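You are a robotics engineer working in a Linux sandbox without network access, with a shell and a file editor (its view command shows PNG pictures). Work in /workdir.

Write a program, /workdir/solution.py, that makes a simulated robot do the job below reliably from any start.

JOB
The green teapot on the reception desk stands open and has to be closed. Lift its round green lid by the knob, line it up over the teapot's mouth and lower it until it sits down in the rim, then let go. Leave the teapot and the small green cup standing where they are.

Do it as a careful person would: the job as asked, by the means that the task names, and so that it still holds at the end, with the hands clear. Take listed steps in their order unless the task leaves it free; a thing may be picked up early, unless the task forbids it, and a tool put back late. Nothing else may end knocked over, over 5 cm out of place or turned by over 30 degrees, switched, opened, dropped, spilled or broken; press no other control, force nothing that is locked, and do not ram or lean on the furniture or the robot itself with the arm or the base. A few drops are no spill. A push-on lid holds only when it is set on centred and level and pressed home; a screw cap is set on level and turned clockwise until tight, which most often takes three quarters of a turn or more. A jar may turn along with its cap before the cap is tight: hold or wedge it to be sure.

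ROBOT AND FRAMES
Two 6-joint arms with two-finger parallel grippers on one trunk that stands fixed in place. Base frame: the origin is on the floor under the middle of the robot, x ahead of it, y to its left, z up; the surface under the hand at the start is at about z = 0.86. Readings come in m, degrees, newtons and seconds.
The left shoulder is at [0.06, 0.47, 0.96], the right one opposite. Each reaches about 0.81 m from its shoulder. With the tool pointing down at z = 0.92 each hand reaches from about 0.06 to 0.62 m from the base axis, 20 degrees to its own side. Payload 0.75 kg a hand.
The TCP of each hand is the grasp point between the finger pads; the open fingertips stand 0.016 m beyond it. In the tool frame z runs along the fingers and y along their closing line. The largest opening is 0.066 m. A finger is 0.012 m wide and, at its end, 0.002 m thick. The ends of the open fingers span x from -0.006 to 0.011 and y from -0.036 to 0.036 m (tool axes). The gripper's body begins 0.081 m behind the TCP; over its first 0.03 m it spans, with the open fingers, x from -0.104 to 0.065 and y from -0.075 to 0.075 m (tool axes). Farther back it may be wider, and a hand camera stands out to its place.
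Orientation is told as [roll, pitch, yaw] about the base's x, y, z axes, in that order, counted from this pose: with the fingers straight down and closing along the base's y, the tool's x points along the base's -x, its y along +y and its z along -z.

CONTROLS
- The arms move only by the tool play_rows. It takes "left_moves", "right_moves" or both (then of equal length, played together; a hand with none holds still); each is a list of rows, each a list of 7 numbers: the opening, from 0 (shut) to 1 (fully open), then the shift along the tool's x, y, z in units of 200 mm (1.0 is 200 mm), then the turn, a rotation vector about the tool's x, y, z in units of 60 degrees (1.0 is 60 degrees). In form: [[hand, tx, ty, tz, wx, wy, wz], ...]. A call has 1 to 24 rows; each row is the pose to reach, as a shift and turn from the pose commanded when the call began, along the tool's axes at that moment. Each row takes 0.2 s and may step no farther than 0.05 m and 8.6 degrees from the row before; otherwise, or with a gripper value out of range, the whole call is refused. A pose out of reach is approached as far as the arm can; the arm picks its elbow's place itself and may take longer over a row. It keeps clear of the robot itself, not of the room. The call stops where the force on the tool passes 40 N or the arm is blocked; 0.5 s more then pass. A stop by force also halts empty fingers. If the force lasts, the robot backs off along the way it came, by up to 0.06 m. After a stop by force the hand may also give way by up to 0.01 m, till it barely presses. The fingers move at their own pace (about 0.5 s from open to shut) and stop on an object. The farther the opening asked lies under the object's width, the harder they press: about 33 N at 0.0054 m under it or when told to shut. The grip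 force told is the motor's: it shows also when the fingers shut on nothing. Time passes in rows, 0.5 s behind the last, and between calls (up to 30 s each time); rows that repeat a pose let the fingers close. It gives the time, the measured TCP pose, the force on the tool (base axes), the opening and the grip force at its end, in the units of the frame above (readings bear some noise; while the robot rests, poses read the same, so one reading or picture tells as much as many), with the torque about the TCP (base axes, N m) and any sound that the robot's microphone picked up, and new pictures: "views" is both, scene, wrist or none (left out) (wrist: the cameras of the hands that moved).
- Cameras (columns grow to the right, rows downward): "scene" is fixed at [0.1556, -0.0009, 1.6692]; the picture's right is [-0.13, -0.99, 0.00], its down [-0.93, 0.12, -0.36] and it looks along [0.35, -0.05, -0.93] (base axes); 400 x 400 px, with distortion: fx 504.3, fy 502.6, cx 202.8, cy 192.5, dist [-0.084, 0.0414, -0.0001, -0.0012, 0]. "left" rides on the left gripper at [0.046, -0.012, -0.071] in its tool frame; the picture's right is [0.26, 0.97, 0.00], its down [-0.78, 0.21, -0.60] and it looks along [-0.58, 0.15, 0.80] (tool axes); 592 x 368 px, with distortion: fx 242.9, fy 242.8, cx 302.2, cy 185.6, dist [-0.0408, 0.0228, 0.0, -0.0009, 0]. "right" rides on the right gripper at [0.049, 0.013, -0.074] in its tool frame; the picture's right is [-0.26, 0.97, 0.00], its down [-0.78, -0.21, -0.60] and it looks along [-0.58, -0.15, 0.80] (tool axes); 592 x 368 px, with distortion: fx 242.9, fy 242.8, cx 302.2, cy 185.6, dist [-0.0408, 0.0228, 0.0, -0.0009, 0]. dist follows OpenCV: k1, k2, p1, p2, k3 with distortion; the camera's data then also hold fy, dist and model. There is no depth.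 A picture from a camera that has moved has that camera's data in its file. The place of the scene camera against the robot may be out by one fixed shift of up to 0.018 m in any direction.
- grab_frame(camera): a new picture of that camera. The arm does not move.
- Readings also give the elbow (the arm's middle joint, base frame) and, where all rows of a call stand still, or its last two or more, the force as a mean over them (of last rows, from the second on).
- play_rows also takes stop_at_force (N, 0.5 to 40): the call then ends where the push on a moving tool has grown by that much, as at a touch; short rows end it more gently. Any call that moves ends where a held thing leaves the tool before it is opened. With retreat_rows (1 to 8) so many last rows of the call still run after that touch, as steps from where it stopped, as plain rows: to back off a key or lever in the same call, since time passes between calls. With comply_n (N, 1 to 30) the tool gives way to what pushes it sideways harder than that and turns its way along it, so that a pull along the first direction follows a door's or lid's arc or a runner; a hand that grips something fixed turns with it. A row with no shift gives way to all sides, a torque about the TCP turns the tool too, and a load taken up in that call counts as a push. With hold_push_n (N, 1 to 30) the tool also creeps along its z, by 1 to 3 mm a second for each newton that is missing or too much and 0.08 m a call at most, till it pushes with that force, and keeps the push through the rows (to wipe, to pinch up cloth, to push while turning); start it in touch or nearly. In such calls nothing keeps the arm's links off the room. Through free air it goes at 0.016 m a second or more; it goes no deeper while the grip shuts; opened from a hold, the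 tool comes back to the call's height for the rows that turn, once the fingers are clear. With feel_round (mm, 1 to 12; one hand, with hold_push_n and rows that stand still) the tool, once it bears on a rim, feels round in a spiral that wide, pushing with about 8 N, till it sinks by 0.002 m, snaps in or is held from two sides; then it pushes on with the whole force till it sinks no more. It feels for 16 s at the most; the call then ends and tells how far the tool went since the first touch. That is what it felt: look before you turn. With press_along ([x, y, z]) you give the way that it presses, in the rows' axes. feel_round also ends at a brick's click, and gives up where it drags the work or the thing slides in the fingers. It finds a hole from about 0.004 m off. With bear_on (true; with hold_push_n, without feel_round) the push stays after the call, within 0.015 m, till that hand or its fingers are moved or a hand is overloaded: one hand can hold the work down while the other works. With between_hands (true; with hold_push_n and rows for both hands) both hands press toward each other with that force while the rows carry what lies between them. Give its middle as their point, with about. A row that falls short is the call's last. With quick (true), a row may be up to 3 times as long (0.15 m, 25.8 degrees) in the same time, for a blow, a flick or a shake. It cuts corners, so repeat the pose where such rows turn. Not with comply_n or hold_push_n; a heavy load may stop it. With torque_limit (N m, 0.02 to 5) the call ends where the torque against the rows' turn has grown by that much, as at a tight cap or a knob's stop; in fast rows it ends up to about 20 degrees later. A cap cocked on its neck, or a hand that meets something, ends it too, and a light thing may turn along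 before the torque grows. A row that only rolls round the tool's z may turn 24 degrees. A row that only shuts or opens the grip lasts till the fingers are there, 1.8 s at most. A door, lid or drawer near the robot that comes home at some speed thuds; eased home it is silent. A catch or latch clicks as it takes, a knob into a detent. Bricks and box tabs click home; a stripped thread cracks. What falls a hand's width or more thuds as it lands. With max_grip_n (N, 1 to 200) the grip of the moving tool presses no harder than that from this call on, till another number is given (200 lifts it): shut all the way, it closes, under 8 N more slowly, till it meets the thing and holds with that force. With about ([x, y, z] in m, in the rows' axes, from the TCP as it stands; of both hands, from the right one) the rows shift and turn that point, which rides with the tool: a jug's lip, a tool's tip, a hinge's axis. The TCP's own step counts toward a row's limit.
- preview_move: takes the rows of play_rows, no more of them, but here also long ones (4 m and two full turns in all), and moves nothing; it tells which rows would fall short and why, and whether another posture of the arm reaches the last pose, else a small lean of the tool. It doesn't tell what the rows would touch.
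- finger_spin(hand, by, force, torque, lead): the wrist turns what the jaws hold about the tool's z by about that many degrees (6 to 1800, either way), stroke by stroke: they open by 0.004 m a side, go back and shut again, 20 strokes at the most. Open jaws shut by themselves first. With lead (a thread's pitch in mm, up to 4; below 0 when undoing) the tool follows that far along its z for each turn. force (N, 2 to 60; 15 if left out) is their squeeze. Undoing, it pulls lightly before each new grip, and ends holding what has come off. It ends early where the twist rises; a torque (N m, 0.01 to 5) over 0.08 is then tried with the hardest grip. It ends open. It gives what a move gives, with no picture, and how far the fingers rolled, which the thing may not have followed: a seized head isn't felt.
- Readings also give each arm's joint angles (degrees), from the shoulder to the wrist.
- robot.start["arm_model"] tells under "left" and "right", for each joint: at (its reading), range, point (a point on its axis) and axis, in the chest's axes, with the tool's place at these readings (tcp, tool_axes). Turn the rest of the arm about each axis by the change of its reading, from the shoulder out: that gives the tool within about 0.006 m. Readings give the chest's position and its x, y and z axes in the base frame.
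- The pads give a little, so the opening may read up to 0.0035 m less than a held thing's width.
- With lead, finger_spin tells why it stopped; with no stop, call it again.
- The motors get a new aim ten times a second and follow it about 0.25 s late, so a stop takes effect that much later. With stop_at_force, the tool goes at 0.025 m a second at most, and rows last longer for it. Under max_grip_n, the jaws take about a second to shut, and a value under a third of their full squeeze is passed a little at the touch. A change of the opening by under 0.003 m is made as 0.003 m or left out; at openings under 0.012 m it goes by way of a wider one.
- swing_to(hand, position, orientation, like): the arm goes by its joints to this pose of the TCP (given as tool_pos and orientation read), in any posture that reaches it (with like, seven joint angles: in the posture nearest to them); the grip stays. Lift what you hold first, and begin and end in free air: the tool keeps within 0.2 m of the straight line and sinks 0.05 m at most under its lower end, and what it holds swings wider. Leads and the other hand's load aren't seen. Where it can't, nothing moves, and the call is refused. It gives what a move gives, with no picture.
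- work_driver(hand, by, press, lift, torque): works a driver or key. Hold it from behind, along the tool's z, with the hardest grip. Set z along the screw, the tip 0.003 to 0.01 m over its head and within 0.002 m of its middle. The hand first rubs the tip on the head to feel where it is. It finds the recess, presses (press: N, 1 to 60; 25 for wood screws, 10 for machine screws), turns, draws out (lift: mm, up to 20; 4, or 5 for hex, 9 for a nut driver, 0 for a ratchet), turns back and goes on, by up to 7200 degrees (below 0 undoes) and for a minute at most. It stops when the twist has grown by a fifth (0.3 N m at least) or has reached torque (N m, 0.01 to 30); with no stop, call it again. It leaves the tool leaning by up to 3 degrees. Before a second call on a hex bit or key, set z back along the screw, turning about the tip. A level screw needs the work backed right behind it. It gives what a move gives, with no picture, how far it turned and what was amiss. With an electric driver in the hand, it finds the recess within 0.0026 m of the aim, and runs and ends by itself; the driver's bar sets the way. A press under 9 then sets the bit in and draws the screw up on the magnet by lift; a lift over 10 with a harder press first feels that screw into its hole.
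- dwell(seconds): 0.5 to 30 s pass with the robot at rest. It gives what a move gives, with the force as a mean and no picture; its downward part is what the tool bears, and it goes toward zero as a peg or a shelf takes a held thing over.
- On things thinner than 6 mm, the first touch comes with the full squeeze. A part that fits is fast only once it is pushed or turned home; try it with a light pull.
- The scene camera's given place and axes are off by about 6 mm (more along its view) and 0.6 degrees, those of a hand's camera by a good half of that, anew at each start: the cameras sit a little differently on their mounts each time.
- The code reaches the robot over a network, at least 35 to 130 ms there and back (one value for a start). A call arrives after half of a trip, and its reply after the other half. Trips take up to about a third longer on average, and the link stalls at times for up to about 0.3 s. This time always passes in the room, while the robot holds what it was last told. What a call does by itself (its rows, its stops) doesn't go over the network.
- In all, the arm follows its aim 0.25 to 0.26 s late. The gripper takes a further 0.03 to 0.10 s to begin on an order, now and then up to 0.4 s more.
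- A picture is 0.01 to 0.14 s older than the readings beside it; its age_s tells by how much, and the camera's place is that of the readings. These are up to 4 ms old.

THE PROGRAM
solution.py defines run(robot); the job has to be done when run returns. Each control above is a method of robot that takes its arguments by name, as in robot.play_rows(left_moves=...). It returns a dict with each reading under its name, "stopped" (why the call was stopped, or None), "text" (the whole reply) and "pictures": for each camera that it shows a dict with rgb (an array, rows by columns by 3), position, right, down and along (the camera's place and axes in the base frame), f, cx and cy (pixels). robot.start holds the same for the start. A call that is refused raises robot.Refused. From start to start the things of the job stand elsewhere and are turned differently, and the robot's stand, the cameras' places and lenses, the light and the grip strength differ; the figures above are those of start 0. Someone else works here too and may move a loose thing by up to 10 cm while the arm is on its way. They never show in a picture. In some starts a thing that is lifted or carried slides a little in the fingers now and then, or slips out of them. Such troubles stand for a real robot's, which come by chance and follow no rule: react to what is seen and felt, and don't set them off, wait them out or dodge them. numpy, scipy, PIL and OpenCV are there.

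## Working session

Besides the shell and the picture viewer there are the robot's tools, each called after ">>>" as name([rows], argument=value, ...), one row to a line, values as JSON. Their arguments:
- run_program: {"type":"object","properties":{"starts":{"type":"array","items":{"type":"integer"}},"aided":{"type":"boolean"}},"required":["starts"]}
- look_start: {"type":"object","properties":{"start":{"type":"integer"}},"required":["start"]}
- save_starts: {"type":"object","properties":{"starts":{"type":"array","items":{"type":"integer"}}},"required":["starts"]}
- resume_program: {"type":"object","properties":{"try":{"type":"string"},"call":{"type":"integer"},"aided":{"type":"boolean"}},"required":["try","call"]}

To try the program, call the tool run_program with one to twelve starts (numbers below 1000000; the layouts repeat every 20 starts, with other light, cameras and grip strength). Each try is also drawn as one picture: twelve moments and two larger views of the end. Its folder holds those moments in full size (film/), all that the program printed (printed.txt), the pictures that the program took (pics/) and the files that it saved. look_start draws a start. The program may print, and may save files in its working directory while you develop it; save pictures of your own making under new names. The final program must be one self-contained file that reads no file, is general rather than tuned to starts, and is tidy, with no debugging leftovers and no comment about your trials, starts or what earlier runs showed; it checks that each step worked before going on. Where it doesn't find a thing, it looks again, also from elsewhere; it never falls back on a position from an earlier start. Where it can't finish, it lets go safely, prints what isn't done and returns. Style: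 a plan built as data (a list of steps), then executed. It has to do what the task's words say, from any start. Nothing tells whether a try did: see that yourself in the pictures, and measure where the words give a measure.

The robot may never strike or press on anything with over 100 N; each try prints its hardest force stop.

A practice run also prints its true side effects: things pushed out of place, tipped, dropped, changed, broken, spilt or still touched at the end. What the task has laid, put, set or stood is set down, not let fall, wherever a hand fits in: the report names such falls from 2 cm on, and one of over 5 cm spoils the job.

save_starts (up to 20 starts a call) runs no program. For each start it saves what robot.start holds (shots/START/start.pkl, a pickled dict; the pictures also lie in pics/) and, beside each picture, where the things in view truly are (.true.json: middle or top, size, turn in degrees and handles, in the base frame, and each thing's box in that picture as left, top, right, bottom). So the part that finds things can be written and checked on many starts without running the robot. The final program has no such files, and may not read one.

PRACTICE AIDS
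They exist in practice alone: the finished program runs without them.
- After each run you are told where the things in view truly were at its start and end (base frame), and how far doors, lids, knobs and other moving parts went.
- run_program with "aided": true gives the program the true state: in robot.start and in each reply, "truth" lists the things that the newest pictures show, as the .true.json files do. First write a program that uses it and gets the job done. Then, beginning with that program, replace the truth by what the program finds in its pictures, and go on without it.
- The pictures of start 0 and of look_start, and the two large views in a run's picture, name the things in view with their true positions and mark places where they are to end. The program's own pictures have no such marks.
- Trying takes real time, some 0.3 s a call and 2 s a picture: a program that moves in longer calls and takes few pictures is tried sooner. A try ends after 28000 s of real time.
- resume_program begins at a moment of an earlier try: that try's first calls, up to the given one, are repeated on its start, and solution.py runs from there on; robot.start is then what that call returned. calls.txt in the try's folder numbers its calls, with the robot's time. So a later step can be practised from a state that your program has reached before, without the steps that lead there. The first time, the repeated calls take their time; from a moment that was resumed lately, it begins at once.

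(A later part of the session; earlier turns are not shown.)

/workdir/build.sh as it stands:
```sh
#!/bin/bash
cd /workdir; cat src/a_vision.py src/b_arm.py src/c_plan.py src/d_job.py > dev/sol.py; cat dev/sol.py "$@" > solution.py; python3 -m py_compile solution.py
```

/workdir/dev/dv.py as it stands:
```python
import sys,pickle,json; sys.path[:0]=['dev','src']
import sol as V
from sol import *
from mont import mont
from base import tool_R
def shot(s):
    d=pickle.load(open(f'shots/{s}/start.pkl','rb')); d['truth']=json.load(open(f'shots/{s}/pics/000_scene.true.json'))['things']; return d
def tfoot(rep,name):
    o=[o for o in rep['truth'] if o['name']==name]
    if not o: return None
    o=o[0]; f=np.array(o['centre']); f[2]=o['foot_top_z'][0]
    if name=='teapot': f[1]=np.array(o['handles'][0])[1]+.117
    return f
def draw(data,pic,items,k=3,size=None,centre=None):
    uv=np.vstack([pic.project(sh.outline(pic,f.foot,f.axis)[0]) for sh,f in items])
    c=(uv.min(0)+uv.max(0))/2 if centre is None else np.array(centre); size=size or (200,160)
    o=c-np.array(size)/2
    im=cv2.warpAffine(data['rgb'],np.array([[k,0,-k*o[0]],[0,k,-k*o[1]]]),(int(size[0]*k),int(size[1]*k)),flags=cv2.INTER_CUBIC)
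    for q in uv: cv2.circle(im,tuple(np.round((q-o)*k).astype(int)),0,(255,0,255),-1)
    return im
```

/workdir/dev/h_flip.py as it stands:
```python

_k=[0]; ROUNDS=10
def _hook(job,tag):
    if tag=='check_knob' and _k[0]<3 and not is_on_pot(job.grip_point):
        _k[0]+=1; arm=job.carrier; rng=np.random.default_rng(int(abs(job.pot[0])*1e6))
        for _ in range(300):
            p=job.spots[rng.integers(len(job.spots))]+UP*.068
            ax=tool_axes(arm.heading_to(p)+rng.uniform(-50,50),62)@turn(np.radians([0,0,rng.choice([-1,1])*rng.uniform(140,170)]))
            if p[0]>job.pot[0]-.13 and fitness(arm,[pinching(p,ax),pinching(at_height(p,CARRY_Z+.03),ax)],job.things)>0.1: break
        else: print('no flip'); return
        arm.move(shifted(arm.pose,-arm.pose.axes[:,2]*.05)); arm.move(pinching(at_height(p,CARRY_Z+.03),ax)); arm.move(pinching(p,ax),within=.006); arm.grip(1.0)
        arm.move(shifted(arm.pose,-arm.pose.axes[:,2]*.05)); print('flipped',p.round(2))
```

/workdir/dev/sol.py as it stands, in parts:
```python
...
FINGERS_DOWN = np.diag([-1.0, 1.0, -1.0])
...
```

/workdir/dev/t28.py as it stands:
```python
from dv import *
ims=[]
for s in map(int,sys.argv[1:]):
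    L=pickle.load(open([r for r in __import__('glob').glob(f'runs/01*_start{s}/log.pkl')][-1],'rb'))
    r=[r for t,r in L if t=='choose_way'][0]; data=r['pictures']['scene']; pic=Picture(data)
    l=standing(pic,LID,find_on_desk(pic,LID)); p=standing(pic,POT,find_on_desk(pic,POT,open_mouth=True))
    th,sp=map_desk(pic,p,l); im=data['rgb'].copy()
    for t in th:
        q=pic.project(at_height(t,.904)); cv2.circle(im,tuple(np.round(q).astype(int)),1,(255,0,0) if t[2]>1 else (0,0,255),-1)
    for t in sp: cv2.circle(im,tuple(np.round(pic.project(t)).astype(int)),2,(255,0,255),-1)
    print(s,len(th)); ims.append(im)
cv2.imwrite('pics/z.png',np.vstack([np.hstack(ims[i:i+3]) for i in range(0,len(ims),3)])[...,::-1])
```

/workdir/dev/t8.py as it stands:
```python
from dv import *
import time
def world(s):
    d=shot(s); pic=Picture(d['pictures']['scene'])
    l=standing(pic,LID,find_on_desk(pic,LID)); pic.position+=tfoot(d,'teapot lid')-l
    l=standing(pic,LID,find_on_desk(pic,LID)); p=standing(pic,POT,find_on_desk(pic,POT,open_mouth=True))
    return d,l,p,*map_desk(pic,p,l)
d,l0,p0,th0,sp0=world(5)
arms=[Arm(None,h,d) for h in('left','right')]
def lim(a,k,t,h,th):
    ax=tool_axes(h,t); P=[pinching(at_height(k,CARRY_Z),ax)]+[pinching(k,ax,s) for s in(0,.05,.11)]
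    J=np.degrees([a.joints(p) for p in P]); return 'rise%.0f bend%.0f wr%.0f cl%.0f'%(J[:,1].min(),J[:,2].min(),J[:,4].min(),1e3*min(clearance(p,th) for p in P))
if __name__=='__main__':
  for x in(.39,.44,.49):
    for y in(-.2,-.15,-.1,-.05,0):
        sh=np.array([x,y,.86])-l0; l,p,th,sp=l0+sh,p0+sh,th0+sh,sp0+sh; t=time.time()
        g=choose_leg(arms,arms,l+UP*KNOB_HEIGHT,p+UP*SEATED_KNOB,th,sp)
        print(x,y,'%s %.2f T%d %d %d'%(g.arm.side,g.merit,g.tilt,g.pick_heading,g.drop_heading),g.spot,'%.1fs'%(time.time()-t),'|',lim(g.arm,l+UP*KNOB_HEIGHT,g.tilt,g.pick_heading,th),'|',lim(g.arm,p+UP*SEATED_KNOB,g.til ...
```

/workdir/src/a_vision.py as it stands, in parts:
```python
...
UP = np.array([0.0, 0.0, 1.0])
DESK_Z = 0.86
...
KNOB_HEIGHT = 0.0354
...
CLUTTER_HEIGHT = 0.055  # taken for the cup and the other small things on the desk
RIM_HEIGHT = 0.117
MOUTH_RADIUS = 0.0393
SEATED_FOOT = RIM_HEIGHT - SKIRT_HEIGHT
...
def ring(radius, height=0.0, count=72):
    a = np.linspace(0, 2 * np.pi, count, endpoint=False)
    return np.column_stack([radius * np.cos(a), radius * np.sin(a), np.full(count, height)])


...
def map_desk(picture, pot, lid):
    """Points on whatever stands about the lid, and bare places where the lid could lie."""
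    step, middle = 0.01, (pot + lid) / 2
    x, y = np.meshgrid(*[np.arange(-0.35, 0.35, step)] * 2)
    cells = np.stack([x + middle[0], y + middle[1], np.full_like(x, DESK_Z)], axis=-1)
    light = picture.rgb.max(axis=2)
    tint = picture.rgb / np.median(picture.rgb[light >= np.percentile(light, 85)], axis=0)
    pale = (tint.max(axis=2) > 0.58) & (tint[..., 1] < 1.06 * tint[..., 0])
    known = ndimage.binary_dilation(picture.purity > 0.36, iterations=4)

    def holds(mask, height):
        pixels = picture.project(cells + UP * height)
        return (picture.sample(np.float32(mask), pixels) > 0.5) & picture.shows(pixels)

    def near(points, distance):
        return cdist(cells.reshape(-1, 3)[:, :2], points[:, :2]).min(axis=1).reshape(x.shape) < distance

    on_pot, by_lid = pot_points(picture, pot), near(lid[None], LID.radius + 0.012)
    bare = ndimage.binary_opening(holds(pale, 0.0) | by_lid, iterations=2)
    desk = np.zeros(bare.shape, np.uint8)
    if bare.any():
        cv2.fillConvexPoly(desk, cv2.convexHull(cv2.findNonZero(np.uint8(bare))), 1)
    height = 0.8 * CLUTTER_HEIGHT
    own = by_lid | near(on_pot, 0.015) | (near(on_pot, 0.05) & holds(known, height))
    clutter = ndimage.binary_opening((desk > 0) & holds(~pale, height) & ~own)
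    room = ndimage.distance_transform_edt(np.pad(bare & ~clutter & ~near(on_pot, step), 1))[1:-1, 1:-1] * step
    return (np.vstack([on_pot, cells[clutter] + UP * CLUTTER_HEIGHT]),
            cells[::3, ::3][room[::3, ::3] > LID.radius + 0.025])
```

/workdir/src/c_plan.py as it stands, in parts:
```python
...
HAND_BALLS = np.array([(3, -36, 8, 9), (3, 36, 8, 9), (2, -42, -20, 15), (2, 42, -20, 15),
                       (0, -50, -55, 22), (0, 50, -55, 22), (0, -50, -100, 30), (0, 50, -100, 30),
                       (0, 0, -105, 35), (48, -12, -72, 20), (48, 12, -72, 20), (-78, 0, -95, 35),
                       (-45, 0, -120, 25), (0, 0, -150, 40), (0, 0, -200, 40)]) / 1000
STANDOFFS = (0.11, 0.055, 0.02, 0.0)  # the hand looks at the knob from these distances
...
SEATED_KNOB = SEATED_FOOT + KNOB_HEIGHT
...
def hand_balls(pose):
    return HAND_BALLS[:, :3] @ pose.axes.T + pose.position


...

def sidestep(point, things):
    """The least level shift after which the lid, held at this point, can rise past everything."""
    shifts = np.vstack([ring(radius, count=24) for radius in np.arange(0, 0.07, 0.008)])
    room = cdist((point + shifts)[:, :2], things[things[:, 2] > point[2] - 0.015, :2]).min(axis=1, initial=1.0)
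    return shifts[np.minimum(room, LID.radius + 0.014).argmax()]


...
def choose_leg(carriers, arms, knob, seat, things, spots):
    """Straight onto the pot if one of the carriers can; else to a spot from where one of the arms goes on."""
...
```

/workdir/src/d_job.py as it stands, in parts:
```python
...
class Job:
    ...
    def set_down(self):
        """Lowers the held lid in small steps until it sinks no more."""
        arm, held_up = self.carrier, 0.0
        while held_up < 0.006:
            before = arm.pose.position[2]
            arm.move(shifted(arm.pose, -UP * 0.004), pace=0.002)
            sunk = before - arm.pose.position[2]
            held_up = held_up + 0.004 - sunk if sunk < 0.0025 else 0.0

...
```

```bash
cd /workdir && sed -i 's#runs/01\*_start#runs/0*_start#' dev/t28.py; ls runs | tr '\n' ' '; python3 dev/t28.py 18 19 17 6 12 15
```

```text
002_start0 003_start8 005_start3 005_start8 006_start8 007_start28 008_start0 008_start1 008_start4 009_start11 009_start12 009_start17 009_start19 009_start2 009_start7 010_start11 010_start17 010_start5 010_start7 010_start8 011_start10 011_start6 012_start13 012_start14 013_start16 013_start4 013_start5 013_start9 014_start16 014_start3 014_start5 015_start14 015_start15 016_start14 017_start14 018_start18 018_start30 18 536
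19 465
17 547
6 463
12 503
15 432
```

View /workdir/pics/z.png

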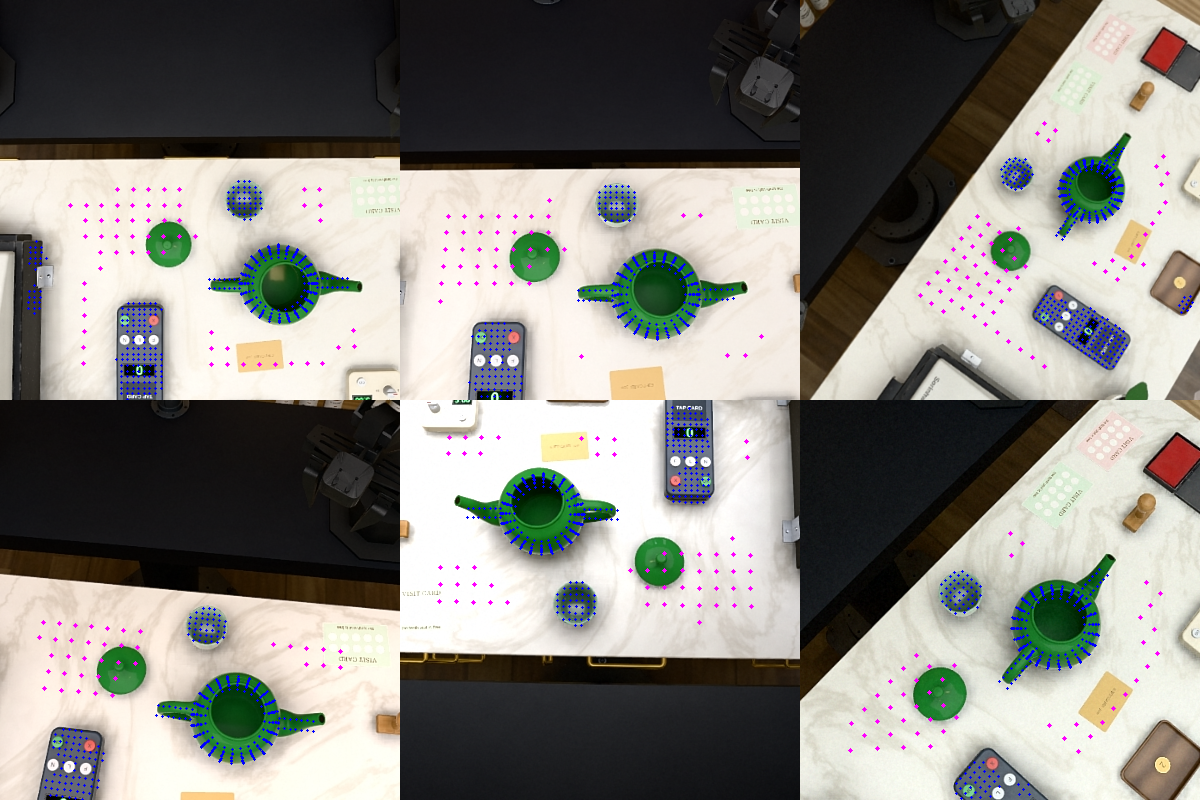

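```bash
cd /workdir && cat > dev/t29.py <<'E'
from t8 import *
def ht(a): return 'h%.0f t%.0f'%tuple((Rotation.from_matrix(a@FINGERS_DOWN@np.diag([-1,-1,1])).as_euler('ZYZ',True)%360-[180,0,0])[:2])
for s in(0,1,2,4,6,7,8,10,11,12,17,19):
    row=[]
    d,l,p,th,sp=world(s)
    for dx,dy in((0,0),(0,-.1),(-.07,-.07),(.04,-.09)):
        try:
            g=choose_leg(arms,arms,l+[dx,dy,KNOB_HEIGHT],p+UP*SEATED_KNOB,th,sp); row.append('%s %.2f %s>%s%s'%(g.arm.side[0],g.merit,ht(g.pick_axes),ht(g.drop_axes).split()[0],'' if g.spot is None else ' S'))
        except Trouble: row.append('--')
    print(s,' | '.join(row))
print(arms[0].hand)
E
python3 dev/t29.py > /tmp/before.txt 2>&1
python3 - <<'E'
import re
def sub(f,a,b):
    s=open(f).read(); assert s.count(a)==1,(f,a,s.count(a)); open(f,'w').write(s.replace(a,b))
sub('src/a_vision.py','''    return (np.vstack([on_pot, cells[clutter] + UP * CLUTTER_HEIGHT]),
''','''    fence = np.vstack([ring(WORK_RADIUS, height) for height in np.arange(0.05, 0.26, 0.05)])
    return (np.vstack([on_pot, cells[clutter] + UP * CLUTTER_HEIGHT, pot + fence[fence[:, 0] > -0.1]]),
''')
sub('src/a_vision.py','''RIM_HEIGHT = 0.117
''','''WORK_RADIUS = 0.42  # farther from the pot, tall things such as the till may stand out of view
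RIM_HEIGHT = 0.117
''')
sub('src/c_plan.py','(0, 0, -200, 40)])','(0, 0, -200, 40), (0, 0, -250, 45)])')
sub('src/c_plan.py','''def sidestep(''','''def over_desk(pose):
    """How far the lowest part of the open hand is over the desk."""
    return np.min(hand_balls(pose)[:, 2] - HAND_BALLS[:, 3]) - DESK_Z


def sidestep(''')
sub('src/d_job.py','''until it sinks no more."""
        arm, held_up = self.carrier, 0.0
        while held_up < 0.006:''','''until it sinks no more, leaving room for the fingers to open."""
        arm, held_up = self.carrier, 0.0
        while held_up < 0.006 and over_desk(arm.pose) > 0:''')
E
bash build.sh; python3 dev/t29.py > /tmp/after.txt 2>&1; cat /tmp/before.txt; diff /tmp/before.txt /tmp/after.txt
```

```text
0 r 0.30 h-10 t56>h29 | -- | r 0.21 h-1 t51>h39 | --
1 l 0.57 h-18 t51>h2 | l 0.15 h-42 t51>h2 | l 0.40 h-106 t61>h2 | l 0.11 h-29 t61>h2
2 l 0.21 h-36 t51>h1 | r 0.37 h25 t21>h15 S | l 0.14 h-94 t61>h1 | r 0.47 h-16 t21>h15 S
4 r 0.10 h-13 t61>h26 | r 0.10 h-43 t61>h26 | r 0.13 h25 t21>h14 S | r 0.10 h-34 t61>h26
6 l 0.61 h-11 t46>h9 | l 0.32 h-26 t61>h9 | l 0.56 h-20 t51>h9 | l 0.17 h-23 t61>h9
7 l 0.11 h-43 t51>h4 | r 0.31 h2 t21>h15 S | l 0.06 h-41 t61>h4 | r 0.31 h1 t26>h5 S
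8 l 0.11 h-42 t56>h-6 | -- | l 0.05 h-49 t61>h-6 | --
10 r 0.30 h-8 t56>h24 | r 0.26 h-28 t56>h24 | r 0.22 h-1 t51>h34 | r 0.30 h-19 t56>h24
11 r 0.11 h29 t26>h30 | -- | -- | r -0.06 h-14 t21>h-5 S
12 l 0.20 h-50 t36>h-13 | -- | -- | --
17 l 0.52 h-8 t56>h12 | l 0.11 h-43 t51>h12 | l 0.47 h-16 t61>h12 | l 0.12 h-30 t61>h12
19 l 0.71 h-15 t36>h-4 | l 0.38 h-30 t51>h6 | l 0.60 h-24 t46>h6 | l 0.34 h-27 t56>h6
0.19982452301957337
```

```bash
cd /workdir && sed -i 's/(0, 0, -200, 40), (0, 0, -250, 45)\])/(0, 0, -200, 55)])/' src/c_plan.py && bash build.sh && cat > dev/t29.py <<'E'
from t8 import *
from multiprocessing import Pool
def ht(a): return 'h%.0f t%.0f'%tuple((Rotation.from_matrix(a@FINGERS_DOWN@np.diag([-1,-1,1])).as_euler('ZYZ',True)%360-[180,0,0])[:2])
def f(xy):
    sh=np.array([*xy,.86])-l0; l,p,th,sp=l0+sh,p0+sh,th0+sh,sp0+sh; row=[]
    for dx,dy in((0,0),(0,-.1),(-.07,-.07),(.04,-.09),(-.09,0),(0,.07),(.05,.05)):
        try:
            g=choose_leg(arms,arms,l+[dx,dy,KNOB_HEIGHT],p+UP*SEATED_KNOB,th,sp); row.append('%s %.2f %s%s'%(g.arm.side[0],g.merit,ht(g.pick_axes),'' if g.spot is None else ' S'))
        except Trouble: row.append('--')
    return str(xy)+' '+' | '.join(row)
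for r in Pool(4).map(f,[(x,y) for x in(.39,.44,.49) for y in(-.2,-.15,-.1,-.05,0)]): print(r)
E
nproc; python3 dev/t29.py
```

```text
2
(0.39, -0.2) r 0.55 h-11 t36 | r 0.55 h-23 t36 | r 0.55 h-12 t36 | r 0.55 h-24 t36 | r 0.55 h-2 t36 | r 0.34 h86 t41 | r 0.51 h80 t36
(0.39, -0.15) r 0.39 h4 t46 | r 0.39 h-6 t46 | r 0.38 h4 t46 | r 0.39 h-8 t46 | r 0.39 h13 t46 | r 0.29 h90 t46 | r 0.39 h84 t46
(0.39, -0.1) l 0.38 h-30 t51 | r 0.21 h-11 t56 | l 0.29 h-38 t61 | r 0.21 h-13 t56 | l 0.57 h-27 t51 | r 0.21 h83 t56 | r 0.21 h18 t56
(0.39, -0.05) l 0.57 h-18 t51 | l 0.15 h-42 t51 | l 0.43 h-26 t56 | l 0.11 h-29 t61 | l 0.72 h-25 t36 | l 0.40 h-4 t26 | l 0.11 h9 t51
(0.39, 0) l 0.71 h-15 t36 | l 0.39 h-20 t61 | l 0.60 h-24 t46 | l 0.34 h-27 t56 | l 0.83 h-43 t21 | l 0.59 h-0 t21 | l 0.28 h22 t51
(0.44, -0.2) r 0.43 h-15 t46 | r 0.43 h-16 t46 | r 0.39 h-7 t46 | r 0.43 h-17 t46 | r 0.43 h3 t46 | r 0.36 h82 t46 | r 0.43 h77 t46
(0.44, -0.15) r 0.31 h-10 t56 | r 0.23 h-20 t56 | r 0.22 h-1 t51 | r 0.28 h-21 t56 | l 0.31 h-35 t61 | r 0.25 h76 t56 | r 0.22 h81 t51
(0.44, -0.1) l 0.21 h-36 t51 | r 0.09 h-25 t61 | l 0.14 h-44 t56 | r 0.09 h-26 t61 | l 0.49 h-23 t56 | r 0.06 h79 t56 | r 0.09 h14 t61
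(0.44, -0.05) l 0.45 h-14 t56 | l 0.10 h-38 t61 | l 0.33 h-32 t56 | r 0.68 h28 t21 S | l 0.61 h-21 t41 | l 0.23 h0 t36 | r 0.52 h78 t41 S
(0.44, 0) l 0.61 h-11 t46 | l 0.32 h-26 t61 | l 0.56 h-20 t51 | l 0.17 h-23 t61 | l 0.79 h-28 t26 | l 0.50 h4 t26 | l 0.20 h16 t46
(0.49, -0.2) r 0.31 h-8 t56 | r 0.26 h-28 t56 | r 0.22 h-1 t51 | r 0.31 h-19 t56 | r 0.22 h-12 t56 | r 0.31 h78 t56 | r 0.26 h64 t56
(0.49, -0.15) r 0.11 h-13 t61 | r 0.11 h-33 t61 | r 0.11 h-25 t61 | r 0.11 h-34 t61 | l 0.12 h-41 t56 | r 0.11 h72 t61 | r 0.10 h8 t61
(0.49, -0.1) l 0.11 h-43 t51 | r 0.39 h2 t21 S | l 0.06 h-41 t61 | r 0.39 h1 t26 S | l 0.34 h-19 t61 | r 0.39 h66 t36 S | r 0.39 h71 t41 S
(0.49, -0.05) l 0.35 h-20 t56 | r 0.59 h-3 t26 S | l 0.29 h-29 t61 | r 0.59 h-5 t36 S | l 0.57 h-17 t51 | l 0.07 h4 t41 | l 0.06 h6 t61
(0.49, 0) l 0.52 h-8 t56 | l 0.11 h-43 t51 | l 0.47 h-16 t61 | l 0.12 h-30 t61 | l 0.65 h-4 t46 | l 0.28 h-3 t31 | l 0.12 h9 t51
```

```bash
cd /workdir && bash build.sh dev/spy.py dev/h_flip.py
```

```text
(no output)
```

>>> run_program(starts=[18,26,32], aided=true)

```text
start 18: the program ran to its end; ended at 300 s after 156 calls; force stops 0; side effects: none; picture: runs/019_start18/film.png
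truly, at the start (base frame, m): teapot lid middle [0.39, -0.05, 0.88], turned -90.0 degrees; teapot middle [0.46, 0.153, 0.919], turned -90.0 degrees; tea cup middle [0.31, 0.09, 0.888], turned -90.0 degrees; card terminal enter button middle [0.525, -0.126, 0.898], slid to -0.0 (shut 0.0, open 0.003); card terminal cancel button middle [0.525, -0.074, 0.898], slid to -0.0 (shut 0.0, open 0.003); card terminal nails key middle [0.56, -0.126, 0.898], slid to -0.0 (shut 0.0, open 0.003); card terminal lash key middle [0.56, -0.1, 0.898], slid to -0.0 (shut 0.0, open 0.003); card terminal facial key middle [0.56, -0.074, 0.898], slid to -0.0 (shut 0.0, open 0.003); visit card middle [0.3, 0.36, 0.86], turned -87.0 degrees; card terminal middle [0.6, -0.1, 0.878], turned -90.0 degrees; loyalty stamp middle [0.44, 0.42, 0.899], turned -90.0 degrees; till one key middle [0.49, -0.445, 1.021], slid to -0.0 (shut 0.0, open 0.002); sample drawer middle [0.426, 0.0, 0.719], slid to 0.0 (shut 0.0, open 0.39); gift card middle [0.6, 0.12, 0.86], turned -85.0 degrees; till five key middle [0.513, -0.469, 1.028], slid to -0.0 (shut 0.0, open 0.002); visit card middle [0.3, 0.52, 0.86], turned -90.0 degrees
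truly, at the end (base frame, m): teapot lid middle [0.599, 0.125, 0.881], turned -173.0 degrees; teapot middle [0.46, 0.153, 0.919], turned -90.0 degrees; visit card middle [0.3, 0.36, 0.86], turned -87.0 degrees; loyalty stamp middle [0.44, 0.42, 0.899], turned -90.0 degrees; coin middle [0.446, -0.408, 0.884], turned -90.0 degrees; tea cup middle [0.31, 0.09, 0.888], turned -90.0 degrees; coin middle [0.446, -0.47, 0.884], turned -90.0 degrees; till cash drawer middle [0.515, -0.47, 0.896], slid to 0.0 (shut 0.0, open 0.3); card terminal enter button middle [0.525, -0.126, 0.898], slid to -0.0 (shut 0.0, open 0.003); card terminal nails key middle [0.56, -0.126, 0.898], slid to -0.0 (shut 0.0, open 0.003); card terminal cancel button middle [0.525, -0.074, 0.898], slid to -0.0 (shut 0.0, open 0.003); card terminal lash key middle [0.56, -0.1, 0.898], slid to -0.0 (shut 0.0, open 0.003); card terminal facial key middle [0.56, -0.074, 0.898], slid to -0.0 (shut 0.0, open 0.003)
truly, parts that move: card terminal enter button slides from 0 (shut) to 3 (open) mm: -0 at the start, -0 to -0 on the way, -0 at the end; card terminal cancel button slides from 0 (shut) to 3 (open) mm: -0 at the start, -0 to -0 on the way, -0 at the end; card terminal nails key slides from 0 (shut) to 3 (open) mm: -0 at the start, -0 to -0 on the way, -0 at the end; card terminal lash key slides from 0 (shut) to 3 (open) mm: -0 at the start, -0 to -0 on the way, -0 at the end; card terminal facial key slides from 0 (shut) to 3 (open) mm: -0 at the start, -0 to -0 on the way, -0 at the end; till one key slides from 0 (shut) to 2 (open) mm: -0 at the start, -0 to -0 on the way, -0 at the end; sample drawer slides from 0 (shut) to 390 (open) mm: 0 at the start, 0 to 0 on the way, 0 at the end;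 till five key slides from 0 (shut) to 2 (open) mm: -0 at the start, -0 to -0 on the way, -0 at the end
Could not bring the fingers to the lid: the lid is not where it was.
flipped [0.59 0.31 0.93]
Could not keep hold of the knob: the lid is not in the fingers.
flipped [ 0.37 -0.06  0.93]
Could not keep hold of the knob: the lid is not in the fingers.
flipped [0.61 0.25 0.93]
Could not keep hold of the knob: the lid is not in the fingers.
Could not choose the arm and its way: there is no clear way to the lid and on to the pot.
Could not choose the arm and its way: there is no clear way to the lid and on to the pot.
Could not choose the arm and its way: there is no clear way to the lid and on to the pot.
Could not choose the arm and its way: there is no clear way to the lid and on to the pot.
Could not choose the arm and its way: there is no clear way to the lid and on to the pot.
Not done: the lid is not seen to sit in the teapot's rim.

start 26: the program ran to its end; ended at 395 s after 247 calls; force stops 1, the hardest at 40 N; side effects: none; picture: runs/019_start26/film.png
truly, at the start (base frame, m): teapot lid middle [0.44, 0.0, 0.88], turned -90.0 degrees; teapot middle [0.51, 0.204, 0.919], turned -90.0 degrees; tea cup middle [0.36, 0.14, 0.888], turned -90.0 degrees; card terminal cancel button middle [0.575, -0.024, 0.898], slid to -0.0 (shut 0.0, open 0.003); card terminal enter button middle [0.575, -0.076, 0.898], slid to -0.0 (shut 0.0, open 0.003); visit card middle [0.35, 0.41, 0.86], turned -87.0 degrees; card terminal lash key middle [0.61, -0.05, 0.898], slid to -0.0 (shut 0.0, open 0.003); card terminal facial key middle [0.61, -0.024, 0.898], slid to -0.0 (shut 0.0, open 0.003); card terminal nails key middle [0.61, -0.076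, 0.898], slid to -0.0 (shut 0.0, open 0.003); sample drawer middle [0.476, 0.05, 0.719], slid to 0.0 (shut 0.0, open 0.39); card terminal middle [0.65, -0.05, 0.878], turned -90.0 degrees; loyalty stamp middle [0.49, 0.47, 0.899], turned -90.0 degrees; visit card middle [0.35, 0.57, 0.86], turned -90.0 degrees
truly, at the end (base frame, m): teapot lid middle [0.513, 0.201, 0.989], turned 5.0 degrees; teapot middle [0.51, 0.204, 0.919], turned -90.0 degrees; visit card middle [0.35, 0.41, 0.86], turned -87.0 degrees; tea cup middle [0.36, 0.14, 0.888], turned -90.0 degrees; coin middle [0.496, -0.295, 0.884], turned -90.0 degrees; till five key middle [0.563, -0.419, 1.028], slid to -0.0 (shut 0.0, open 0.002); loyalty stamp middle [0.49, 0.47, 0.899], turned -90.0 degrees; visit card middle [0.35, 0.57, 0.86], turned -90.0 degrees; till cash drawer middle [0.565, -0.42, 0.896], slid to 0.0 (shut 0.0, open 0.3); till void key middle [0.586, -0.539, 1.036], slid to -0.0 (shut 0.0, open 0.002)
truly, parts that move: card terminal cancel button slides from 0 (shut) to 3 (open) mm: -0 at the start, -0 to -0 on the way, -0 at the end; card terminal enter button slides from 0 (shut) to 3 (open) mm: -0 at the start, -0 to -0 on the way, -0 at the end; card terminal lash key slides from 0 (shut) to 3 (open) mm: -0 at the start, -0 to -0 on the way, -0 at the end; card terminal facial key slides from 0 (shut) to 3 (open) mm: -0 at the start, -0 to -0 on the way, -0 at the end; card terminal nails key slides from 0 (shut) to 3 (open) mm: -0 at the start, -0 to -0 on the way, -0 at the end; sample drawer slides from 0 (shut) to 390 (open) mm: 0 at the start, 0 to 0 on the way, 0 at the end; till cash drawer slides from 0 (shut) to 300 (open) mm: 0 at the start, 0 to 0 on the way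, 0 at the end; treatment timer start button slides from 0 (shut) to 3 (open) mm: -0 at the start, -0 to -0 on the way, -0 at the end
flipped [ 0.4  -0.07  0.93]
Could not keep hold of the knob: the lid is not in the fingers.
flipped [ 0.39 -0.07  0.93]
Could not keep hold of the knob: the lid is not in the fingers.
Could not set its edge on the desk: the right arm fell short: stopped in row 5 (right hand): the force on the tool passed its limit at 40 N (the readings are from after the stop); the commanded pose is now the measured one.
flipped [0.67 0.3  0.93]
Could not keep hold of the knob: the lid is not in the fingers.
The lid sits in the teapot's rim.

start 32: the program ran to its end; ended at 427 s after 297 calls; force stops 3, the hardest at 40 N; side effects: none; picture: runs/019_start32/film.png
truly, at the start (base frame, m): teapot lid middle [0.39, -0.1, 0.88], turned -90.0 degrees; teapot middle [0.46, 0.103, 0.919], turned -90.0 degrees; tea cup middle [0.31, 0.04, 0.888], turned -90.0 degrees; card terminal cancel button middle [0.525, -0.124, 0.898], slid to -0.0 (shut 0.0, open 0.003); visit card middle [0.3, 0.31, 0.86], turned -87.0 degrees; card terminal enter button middle [0.525, -0.176, 0.898], slid to -0.0 (shut 0.0, open 0.003); card terminal facial key middle [0.56, -0.124, 0.898], slid to -0.0 (shut 0.0, open 0.003); card terminal lash key middle [0.56, -0.15, 0.898], slid to -0.0 (shut 0.0, open 0.003); card terminal nails key middle [0.56, -0.176, 0.898], slid to -0.0 (shut 0.0, open 0.003); loyalty stamp middle [0.44, 0.37, 0.899], turned -90.0 degrees; card terminal middle [0.6, -0.15, 0.878], turned -90.0 degrees; sample drawer middle [0.426, -0.05, 0.719], slid to 0.0 (shut 0.0, open 0.39); gift card middle [0.6, 0.07, 0.86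], turned -85.0 degrees; visit card middle [0.3, 0.47, 0.86], turned -90.0 degrees; treatment timer start button middle [0.643, 0.252, 0.887], slid to -0.0 (shut 0.0, open 0.003)
truly, at the end (base frame, m): teapot lid middle [0.46, 0.101, 0.989], turned -141.0 degrees; teapot middle [0.46, 0.103, 0.919], turned -90.0 degrees; visit card middle [0.3, 0.31, 0.86], turned -87.0 degrees; loyalty stamp middle [0.44, 0.37, 0.899], turned -90.0 degrees; till one key middle [0.49, -0.495, 1.021], slid to -0.0 (shut 0.0, open 0.002); coin middle [0.446, -0.395, 0.884], turned -90.0 degrees; coin middle [0.446, -0.458, 0.884], turned -90.0 degrees; till five key middle [0.513, -0.519, 1.028], slid to -0.0 (shut 0.0, open 0.002); tea cup middle [0.302, 0.053, 0.888], turned -90.0 degrees; coin middle [0.446, -0.52, 0.884], turned -90.0 degrees; card terminal enter button middle [0.525, -0.176, 0.898], slid to -0.0 (shut 0.0, open 0.003); card terminal cancel button middle [0.525, -0.124, 0.898], slid to -0.0 (shut 0.0, open 0.003); card terminal nails key middle [0.56, -0.176, 0.898], slid to -0.0 (shut 0.0, open 0.003); till cash drawer middle [0.515, -0.52, 0.896], slid to 0.0 (shut 0.0, open 0.3); card terminal lash key middle [0.56, -0.15, 0.898], slid to -0.0 (shut 0.0, open 0.003); card terminal facial key middle [0.56, -0.124, 0.898], slid to -0.0 (shut 0.0, open 0.003)
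truly, parts that move: card terminal cancel button slides from 0 (shut) to 3 (open) mm: -0 at the start, -0 to -0 on the way, -0 at the end; card terminal enter button slides from 0 (shut) to 3 (open) mm: -0 at the start, -0 to -0 on the way, -0 at the end; card terminal facial key slides from 0 (shut) to 3 (open) mm: -0 at the start, -0 to -0 on the way, -0 at the end; card terminal lash key slides from 0 (shut) to 3 (open) mm: -0 at the start, -0 to -0 on the way, -0 at the end; card terminal nails key slides from 0 (shut) to 3 (open) mm: -0 at the start, -0 to -0 on the way, -0 at the end; sample drawer slides from 0 (shut) to 390 (open) mm: 0 at the start, 0 to 0 on the way, 0 at the end; treatment timer start button slides from 0 (shut) to 3 (open) mm: -0 at the start, -0 to -0 on the way, -0 at the end; till cash drawer slides from 0 (shut) to 300 (open) mm: 0 at the start, 0 to 0 on the way, 0 at the end
flipped [ 0.36 -0.15  0.93]
Could not keep hold of the knob: the lid is not in the fingers.
Could not set its edge on the desk: the right arm fell short: stopped in row 5 (right hand): the force on the tool passed its limit at 40 N (the readings are from after the stop); the commanded pose is now the measured one.
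flipped [ 0.37 -0.06  0.93]
Could not keep hold of the knob: the lid is not in the fingers.
Could not bring the fingers to the lid: the right arm fell short: stopped in row 4 (right hand): the force on the tool passed its limit at 40 N (the readings are from after the stop); the commanded pose is now the measured one.
Could not bring the fingers to the lid: the lid is not where it was.
Could not lift the lid by its knob: the left arm fell short: stopped in row 6 (left hand): the held thing left the tool; the commanded pose is now the measured one.
flipped [ 0.36 -0.21  0.93]
Could not keep hold of the knob: the lid is not in the fingers.
The lid sits in the teapot's rim.
```

```bash
cd /workdir; for s in 18 26 32; do python3 dev/rep.py f runs/019_start$s > /tmp/r$s.txt; echo == $s; grep -n ">>" /tmp/r$s.txt | cut -c1-150; done
```

```text
== 18
7:      >> leg ('left', 'h-17 t46 r0', 'h3 t46 r0', 0.61, None, array([0., 0.]))
11:      >> leg ('left', 'h-17 t46 r0', 'h2 t46 r0', 0.61, None, array([-6., -3.]))
14:      >> trouble the lid is not where it was
21:      >> leg ('left', 'h-38 t21 r0', 'h-28 t21 r0', 0.36, None, array([-6., -3.]))
25:      >> leg ('left', 'h-28 t21 r0', 'h-29 t21 r0', 0.36, None, array([-10.,  -9.]))
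46:      >> trouble the lid is not in the fingers
53:      >> leg ('left', 'h-62 t46 r0', 'h2 t46 r0', 0.57, None, array([-1., -7.]))
57:      >> leg ('left', 'h-63 t46 r360', 'h1 t46 r0', 0.57, None, array([ -0., -19.]))
76:      >> trouble the lid is not in the fingers
92:      >> leg ('left', 'h-103 t45 r324', 'h-108 t65 r90', 0.54, array([ 0.3, -0.1,  0.9]), array([  3., -11.]))
96:      >> leg ('left', 'h-84 t35 r134', 'h-17 t65 r270', 0.57, array([ 0.3, -0.1,  0.9]), array([-1., -9.]))
134:      >> leg ('left', 'h-27 t56 r0', 'h3 t56 r0', 0.53, None, array([ 4., -5.]))
138:      >> leg ('left', 'h-27 t51 r0', 'h3 t51 r0', 0.57, None, array([0., 1.]))
154:      >> trouble the lid is not in the fingers
160:      >> trouble there is no clear way to the lid and on to the pot
164:      >> trouble there is no clear way to the lid and on to the pot
168:      >> trouble there is no clear way to the lid and on to the pot
172:      >> trouble there is no clear way to the lid and on to the pot
176:      >> trouble there is no clear way to the lid and on to the pot
== 26
7:      >> leg ('left', 'h-21 t36 r0', 'h-0 t36 r0', 0.6, None, array([0., 0.]))
11:      >> leg ('left', 'h-11 t46 r0', 'h10 t46 r0', 0.6, None, array([6., 2.]))
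31:      >> trouble the lid is not in the fingers
38:      >> leg ('left', 'h-21 t61 r0', 'h10 t61 r0', 0.32, None, array([10., -3.]))
42:      >> leg ('left', 'h-21 t61 r0', 'h10 t61 r0', 0.32, None, array([10., -1.]))
60:      >> trouble the lid is not in the fingers
76:      >> leg ('right', 'h6 t25 r75', 'h86 t65 r270', 0.49, array([ 0.3, -0.2,  0.9]), array([ 8., -3.]))
80:      >> leg ('right', 'h6 t25 r84', 'h86 t65 r270', 0.48, array([ 0.3, -0.2,  0.9]), array([14.,  5.]))
96:      >> trouble the right arm fell short: stopped in row 5 (right hand): the force on the tool passed its limit at 40 N (the readings are from aft
121:      >> leg ('left', 'h-77 t45 r329', 'h-103 t65 r90', 0.48, array([ 0.3, -0.1,  0.9]), array([7., 9.]))
125:      >> leg ('left', 'h-78 t45 r149', 'h-23 t65 r270', 0.48, array([ 0.3, -0.1,  0.9]), array([5., 2.]))
155:      >> leg ('left', 'h-26 t56 r0', 'h9 t56 r0', 0.51, None, array([ 2., -4.]))
159:      >> leg ('left', 'h-25 t56 r0', 'h10 t56 r0', 0.48, None, array([14.,  1.]))
176:      >> trouble the lid is not in the fingers
188:      >> leg ('left', 'h-55 t45 r307', 'h-59 t65 r90', 0.28, array([0.6, 0.2, 0.9]), array([11., -1.]))
192:      >> leg ('left', 'h-36 t35 r288', 'h-61 t65 r90', 0.45, array([0.6, 0.2, 0.9]), array([ -3., -12.]))
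219:      >> leg ('left', 'h-71 t51 r360', 'h8 t51 r0', 0.16, None, array([  1., -16.]))
223:      >> leg ('left', 'h-81 t61 r360', 'h9 t61 r0', 0.2, None, array([-2., -9.]))
== 32
7:      >> leg ('left', 'h-31 t51 r0', 'h-4 t51 r0', 0.38, None, array([0., 0.]))
11:      >> leg ('left', 'h-31 t56 r0', 'h-4 t56 r0', 0.33, None, array([  4., -10.]))
38:      >> trouble the lid is not in the fingers
55:      >> leg ('right', 'h-13 t15 r66', 'h70 t65 r270', 0.23, array([ 0.3, -0.3,  0.9]), array([-5., -5.]))
59:      >> leg ('right', 'h7 t25 r50', 'h89 t65 r270', 0.49, array([ 0.3, -0.3,  0.9]), array([9., 5.]))
72:      >> trouble the right arm fell short: stopped in row 5 (right hand): the force on the tool passed its limit at 40 N (the readings are from aft
97:      >> leg ('right', 'h7 t15 r51', 'h89 t65 r270', 0.36, array([ 0.3, -0.3,  0.9]), array([11.,  1.]))
101:      >> leg ('right', 'h8 t25 r53', 'h71 t65 r270', 0.32, array([ 0.3, -0.3,  0.9]), array([9., 7.]))
125:      >> leg ('right', 'h14 t51 r0', 'h45 t51 r0', 0.22, None, array([11.,  1.]))
129:      >> leg ('right', 'h14 t51 r0', 'h45 t51 r0', 0.21, None, array([ 9., -1.]))
145:      >> trouble the lid is not in the fingers
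160:      >> leg ('right', 'h80 t25 r297', 'h78 t65 r270', 0.05, array([ 0.3, -0.1,  0.9]), array([19., -1.]))
164:      >> leg ('right', 'h82 t25 r294', 'h78 t65 r270', 0.05, array([ 0.3, -0.1,  0.9]), array([11.,  6.]))
178:      >> trouble the right arm fell short: stopped in row 4 (right hand): the force on the tool passed its limit at 40 N (the readings are from af
194:      >> leg ('right', 'h81 t25 r303', 'h78 t65 r270', -0.11, array([ 0.3, -0.1,  0.9]), array([21., 10.]))
198:      >> leg ('right', 'h82 t25 r120', 'h-1 t65 r90', -0.11, array([ 0.3, -0.1,  0.9]), array([10.,  5.]))
214:      >> trouble the lid is not where it was
223:      >> leg ('left', 'h-20 t36 r0', 'h-12 t36 r0', 0.42, None, array([14., 14.]))
227:      >> leg ('left', 'h-22 t36 r0', 'h-24 t36 r0', 0.22, None, array([  9., -13.]))
240:      >> trouble the left arm fell short: stopped in row 6 (left hand): the held thing left the tool; the commanded pose is now the measured one
248:      >> leg ('right', 'h96 t51 r360', 'h35 t51 r0', 0.29, None, array([ 2., -8.]))
252:      >> leg ('right', 'h25 t61 r0', 'h35 t61 r0', 0.2, None, array([18.,  7.]))
269:      >> trouble the lid is not in the fingers
275:      >> leg ('right', 'h-21 t56 r0', 'h34 t56 r0', 0.22, None, array([20., -5.]))
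279:      >> leg ('right', 'h-30 t51 r0', 'h45 t51 r0', 0.22, None, array([7., 2.]))
```

```bash
cd /workdir; sed -n '84,97p' /tmp/r26.txt | cut -c1-150; echo; sed -n '64,73p;158,180p;196,241p' /tmp/r32.txt | cut -c1-150
```

```text
75 0 reach_lid see r L0.92 | true[ -76. -301. -107.] tilt 138
76 115 reach_lid mv r n6 [417.5 -94.5 921. ] w66.0 F[0. 3. 6.] 
77 0 reach_lid see r L0.85 | true[ -76. -301. -107.] tilt 138
78 116 reach_lid mv r n3 [417.5 -91.4 924.4] w66.0 F[-11. -15.  -2.] 
79 0 reach_lid see r L0.86 | true[ -76. -301. -107.] tilt 138
80 119 grip_lid mv r n3 [418.1 -90.5 925.8] w15.2 F[-3. -7.  4.] 
81 121 lift_lid mv r n9 [ 416.7  -92.4 1042.3] w13.9 F[ 0.  1. -8.] 
82 126 carry_lid mv r n23 [ 342.4 -176.8 1051. ] w13.9 F[15.  5. -2.] 
83 129 come_down mv r n10 [ 344.1 -177.   957.4] w13.9 F[-16.  -8.  19.] 
84 130 set_down mv r n5 [ 344.3 -176.6  956.1] w13.9 F[-17. -11.  22.] 
85 132 set_down mv r n5 [ 344.4 -176.7  954.5] w13.9 F[-21. -12.  26.] 
86 133 set_down mv r n5 [ 343.8 -177.3  953.3] w13.9 F[-7. -3.  2.] stopped in row 5 (right hand): the force on the tool passed its limit at 40 N (the
      >> trouble the right arm fell short: stopped in row 5 (right hand): the force on the tool passed its limit at 40 N (the readings are from after 
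87 135 free_hand mv r n7 [ 342.3 -177.6 1045.6] w13.9 F[  2.   1. -10.] 

58 82 reach_lid mv r n6 [ 381.3 -127.5  916.4] w66.0 F[0. 4. 7.] 
59 0 reach_lid see r L0.74 | true[ -63. -235. -107.] tilt 138
60 84 grip_lid mv r n3 [ 386.2 -130.6  917.7] w17.3 F[ 2. -1.  9.] 
61 86 lift_lid mv r n9 [ 379.7 -127.4 1048.7] w16.3 F[ -0.  -0. -10.] 
62 90 carry_lid mv r n18 [ 293.6 -292.1 1049.7] w16.3 F[15.  2. -2.] 
63 93 come_down mv r n10 [ 296.6 -293.4  945.2] w16.3 F[-18.  -7.  24.] 
64 94 set_down mv r n5 [ 296.2 -293.4  942.5] w16.3 F[-18. -10.  24.] 
65 96 set_down mv r n5 [ 293.5 -292.3  934.5] w16.3 F[-2. -1.  0.] stopped in row 5 (right hand): the force on the tool passed its limit at 40 N (the 
      >> trouble the right arm fell short: stopped in row 5 (right hand): the force on the tool passed its limit at 40 N (the readings are from after 
66 98 free_hand mv r n8 [ 292.  -293.1 1045.3] w16.3 F[  1.   1. -12.] 
146 226 find_lid mv r n9 [ 247.7 -311.3 1119. ] w66.0 F[ 1.  2. -9.] 
147 0 choose_wa see s | true[-133. -122.  -87.] tilt 54
      >> leg ('right', 'h80 t25 r297', 'h78 t65 r270', 0.05, array([ 0.3, -0.1,  0.9]), array([19., -1.]))
148 230 look_at_l mv r n12 [ 321.2  -52.7 1046. ] w66.0 F[-14. -18.  -9.] 
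149 231 look_at_l mv r n3 [ 319.4  -51.3 1034. ] w66.0 F[17. 19.  6.] 
150 0 look_at_l see r L0.83 | true[-133. -122.  -87.] tilt 54
      >> leg ('right', 'h82 t25 r294', 'h78 t65 r270', 0.05, array([ 0.3, -0.1,  0.9]), array([11.,  6.]))
151 233 reach_lid mv r n6 [315.9 -20.3 993.3] w66.0 F[14. 18.  4.] 
152 0 reach_lid see r L0.59 | true[-133. -122.  -87.] tilt 54
153 235 reach_lid mv r n5 [319.2  -5.7 954.6] w66.0 F[3. 3. 7.] 
154 0 reach_lid see r L0.49 | true[-133. -122.  -87.] tilt 54
155 237 reach_lid mv r n7 [319.9   3.6 941.6] w65.5 F[ 1.  5. 14.] 
156 0 reach_lid see r L0.47 | true[-132. -119.  -88.] tilt 50
157 239 reach_lid mv r n5 [323.6   6.2 940.5] w65.3 F[-11. -12.  14.] 
158 0 reach_lid see r L0.48 | true[-129. -118.  -88.] tilt 49
159 240 reach_lid mv r n5 [325.8   7.  940.8] w65.0 F[ -6. -10.  26.] 
160 0 reach_lid see r L0.48 | true[-128. -117.  -88.] tilt 49
161 242 reach_lid mv r n5 [327.7   8.4 940.6] w65.3 F[-13. -22.  28.] 
162 0 reach_lid see r L0.47 | true[-126. -116.  -88.] tilt 49
163 243 reach_lid mv r n5 [327.7   9.6 941.1] w65.8 F[ 7. 10.  5.] stopped in row 4 (right hand): the force on the tool passed its limit at 40 N (the 
      >> trouble the right arm fell short: stopped in row 4 (right hand): the force on the tool passed its limit at 40 N (the readings are from after 
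164 245 free_hand mv r n5 [326.1   4.1 970.3] w66.0 F[ -0.   0. -10.] 
165 248 free_hand mv r n11 [ 319.8  -27.6 1063.4] w66.0 F[-1.  0. -9.] 
180 272 look_at_l mv r n3 [ 326.6  -29.7 1031.4] w66.0 F[18. 24.  7.] 
181 0 look_at_l see r L0.86 | true[-125. -115.  -88.] tilt 48
      >> leg ('right', 'h82 t25 r120', 'h-1 t65 r90', -0.11, array([ 0.3, -0.1,  0.9]), array([10.,  5.]))
182 276 reach_lid mv r n17 [ 318.   -21.7 1008.9] w66.0 F[14. 22.  5.] 
183 280 reach_lid mv r n17 [313.9 -15.7 988.6] w66.0 F[12. 19.  2.] 
184 0 reach_lid see r L0.82 | true[-125. -115.  -88.] tilt 48
185 281 reach_lid mv r n5 [317.4   0.  948.5] w66.0 F[-11. -14.  -2.] 
186 0 reach_lid see r L0.66 | true[-125. -115.  -88.] tilt 48
187 283 reach_lid mv r n6 [321.7  10.1 940.2] w65.5 F[-11. -13.   4.] 
188 0 reach_lid see r L0.72 | true[-121. -109.  -90.] tilt 41
189 285 reach_lid mv r n6 [320.   13.9 936. ] w65.3 F[ -9. -14.  15.] 
190 0 reach_lid see r L0.68 | true[-121. -108.  -91.] tilt 40
191 287 reach_lid mv r n5 [318.4  18.4 935. ] w64.1 F[-2.  5. 28.] 
192 0 reach_lid see r L0.72 | true[-123. -105.  -92.] tilt 34
193 289 reach_lid mv r n6 [315.5  24.5 931.4] w62.9 F[-12.  -6.  29.] 
194 0 reach_lid see r L0.87 | true[-124. -101.  -96.] tilt 25
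195 291 reach_lid mv r n7 [322.4  15.1 900. ] w64.6 F[-3.  1. 35.] 
196 0 reach_lid see r L0.43 | true[-104. -130. -109.] tilt 0
      >> trouble the lid is not where it was
197 292 free_hand mv r n5 [321.5   7.1 899.8] w65.0 F[-3.  1.  4.] 
198 295 free_hand mv r n11 [319.8 -22.2 969.5] w66.0 F[  0.   0. -10.] 
199 297 clear_han mv r n5 [ 321.7  -22.7 1040.7] w66.0 F[-12. -18. -10.] 
200 301 clear_han mv r n16 [ 283.5 -168.6 1082.9] w66.0 F[ 9. 13.  5.] 
201 304 clear_han mv r n16 [ 247.7 -311.5 1122.9] w66.0 F[5. 7. 2.] 
202 0 find_pot see s | true[-104. -152. -109.] tilt 0
203 0 find_lid see s | true[-104. -152. -109.] tilt 0
204 0 choose_wa see s | true[-104. -152. -109.] tilt 0
      >> leg ('left', 'h-20 t36 r0', 'h-12 t36 r0', 0.42, None, array([14., 14.]))
205 309 look_at_l mv l n14 [ 295.9  -21.4 1044.6] w65.8 F[ -8.  24. -10.] 
206 310 look_at_l mv l n5 [ 295.3  -20.5 1001.4] w65.8 F[  9. -25.   5.] 
207 0 look_at_l see l L0.91 | true[-104. -152. -109.] tilt 0
      >> leg ('left', 'h-22 t36 r0', 'h-24 t36 r0', 0.22, None, array([  9., -13.]))
208 312 reach_lid mv l n6 [320.3 -50.8 958.6] w65.8 F[ 2. -3.  6.] 
209 0 reach_lid see l L0.96 | true[-104. -152. -109.] tilt 0
210 314 reach_lid mv l n5 [335.8 -59.5 924.6] w65.8 F[ 2. -3.  6.] 
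211 0 reach_lid see l L0.98 | true[-104. -152. -109.] tilt 0
212 316 reach_lid mv l n6 [343.  -64.  909.9] w65.8 F[-7. 16.  2.] 
213 0 reach_lid see l L0.95 | true[-104. -152. -109.] tilt 0
214 317 reach_lid mv l n3 [343.6 -60.5 908.5] w65.8 F[  6. -21.  -2.] 
215 0 reach_lid see l L0.94 | true[-104. -152. -109.] tilt 0
216 319 grip_lid mv l n3 [343.7 -60.3 908.2] w18.5 F[  7. -20.   0.] 
217 320 try_grip mv l n4 [343.5 -58.9 920.3] w18.5 F[-1.  0. -9.] 
218 0 try_grip see l L0.90 off[-0.2  0.4 -1.3] ax[0.5 4.6] | true[-105. -149.  -97.] tilt 1
219 322 lift_lid mv l n9 [ 342.1  -63.2 1007.3] w0.0 F[  4. -12.   5.] stopped in row 6 (left hand): the held thing left the tool; the commanded pose 
      >> trouble the left arm fell short: stopped in row 6 (left hand): the held thing left the tool; the commanded pose is now the measured one
220 324 free_hand mv l n3 [ 342.   -63.  1003.6] w66.0 F[-3.  8. -5.] 
```

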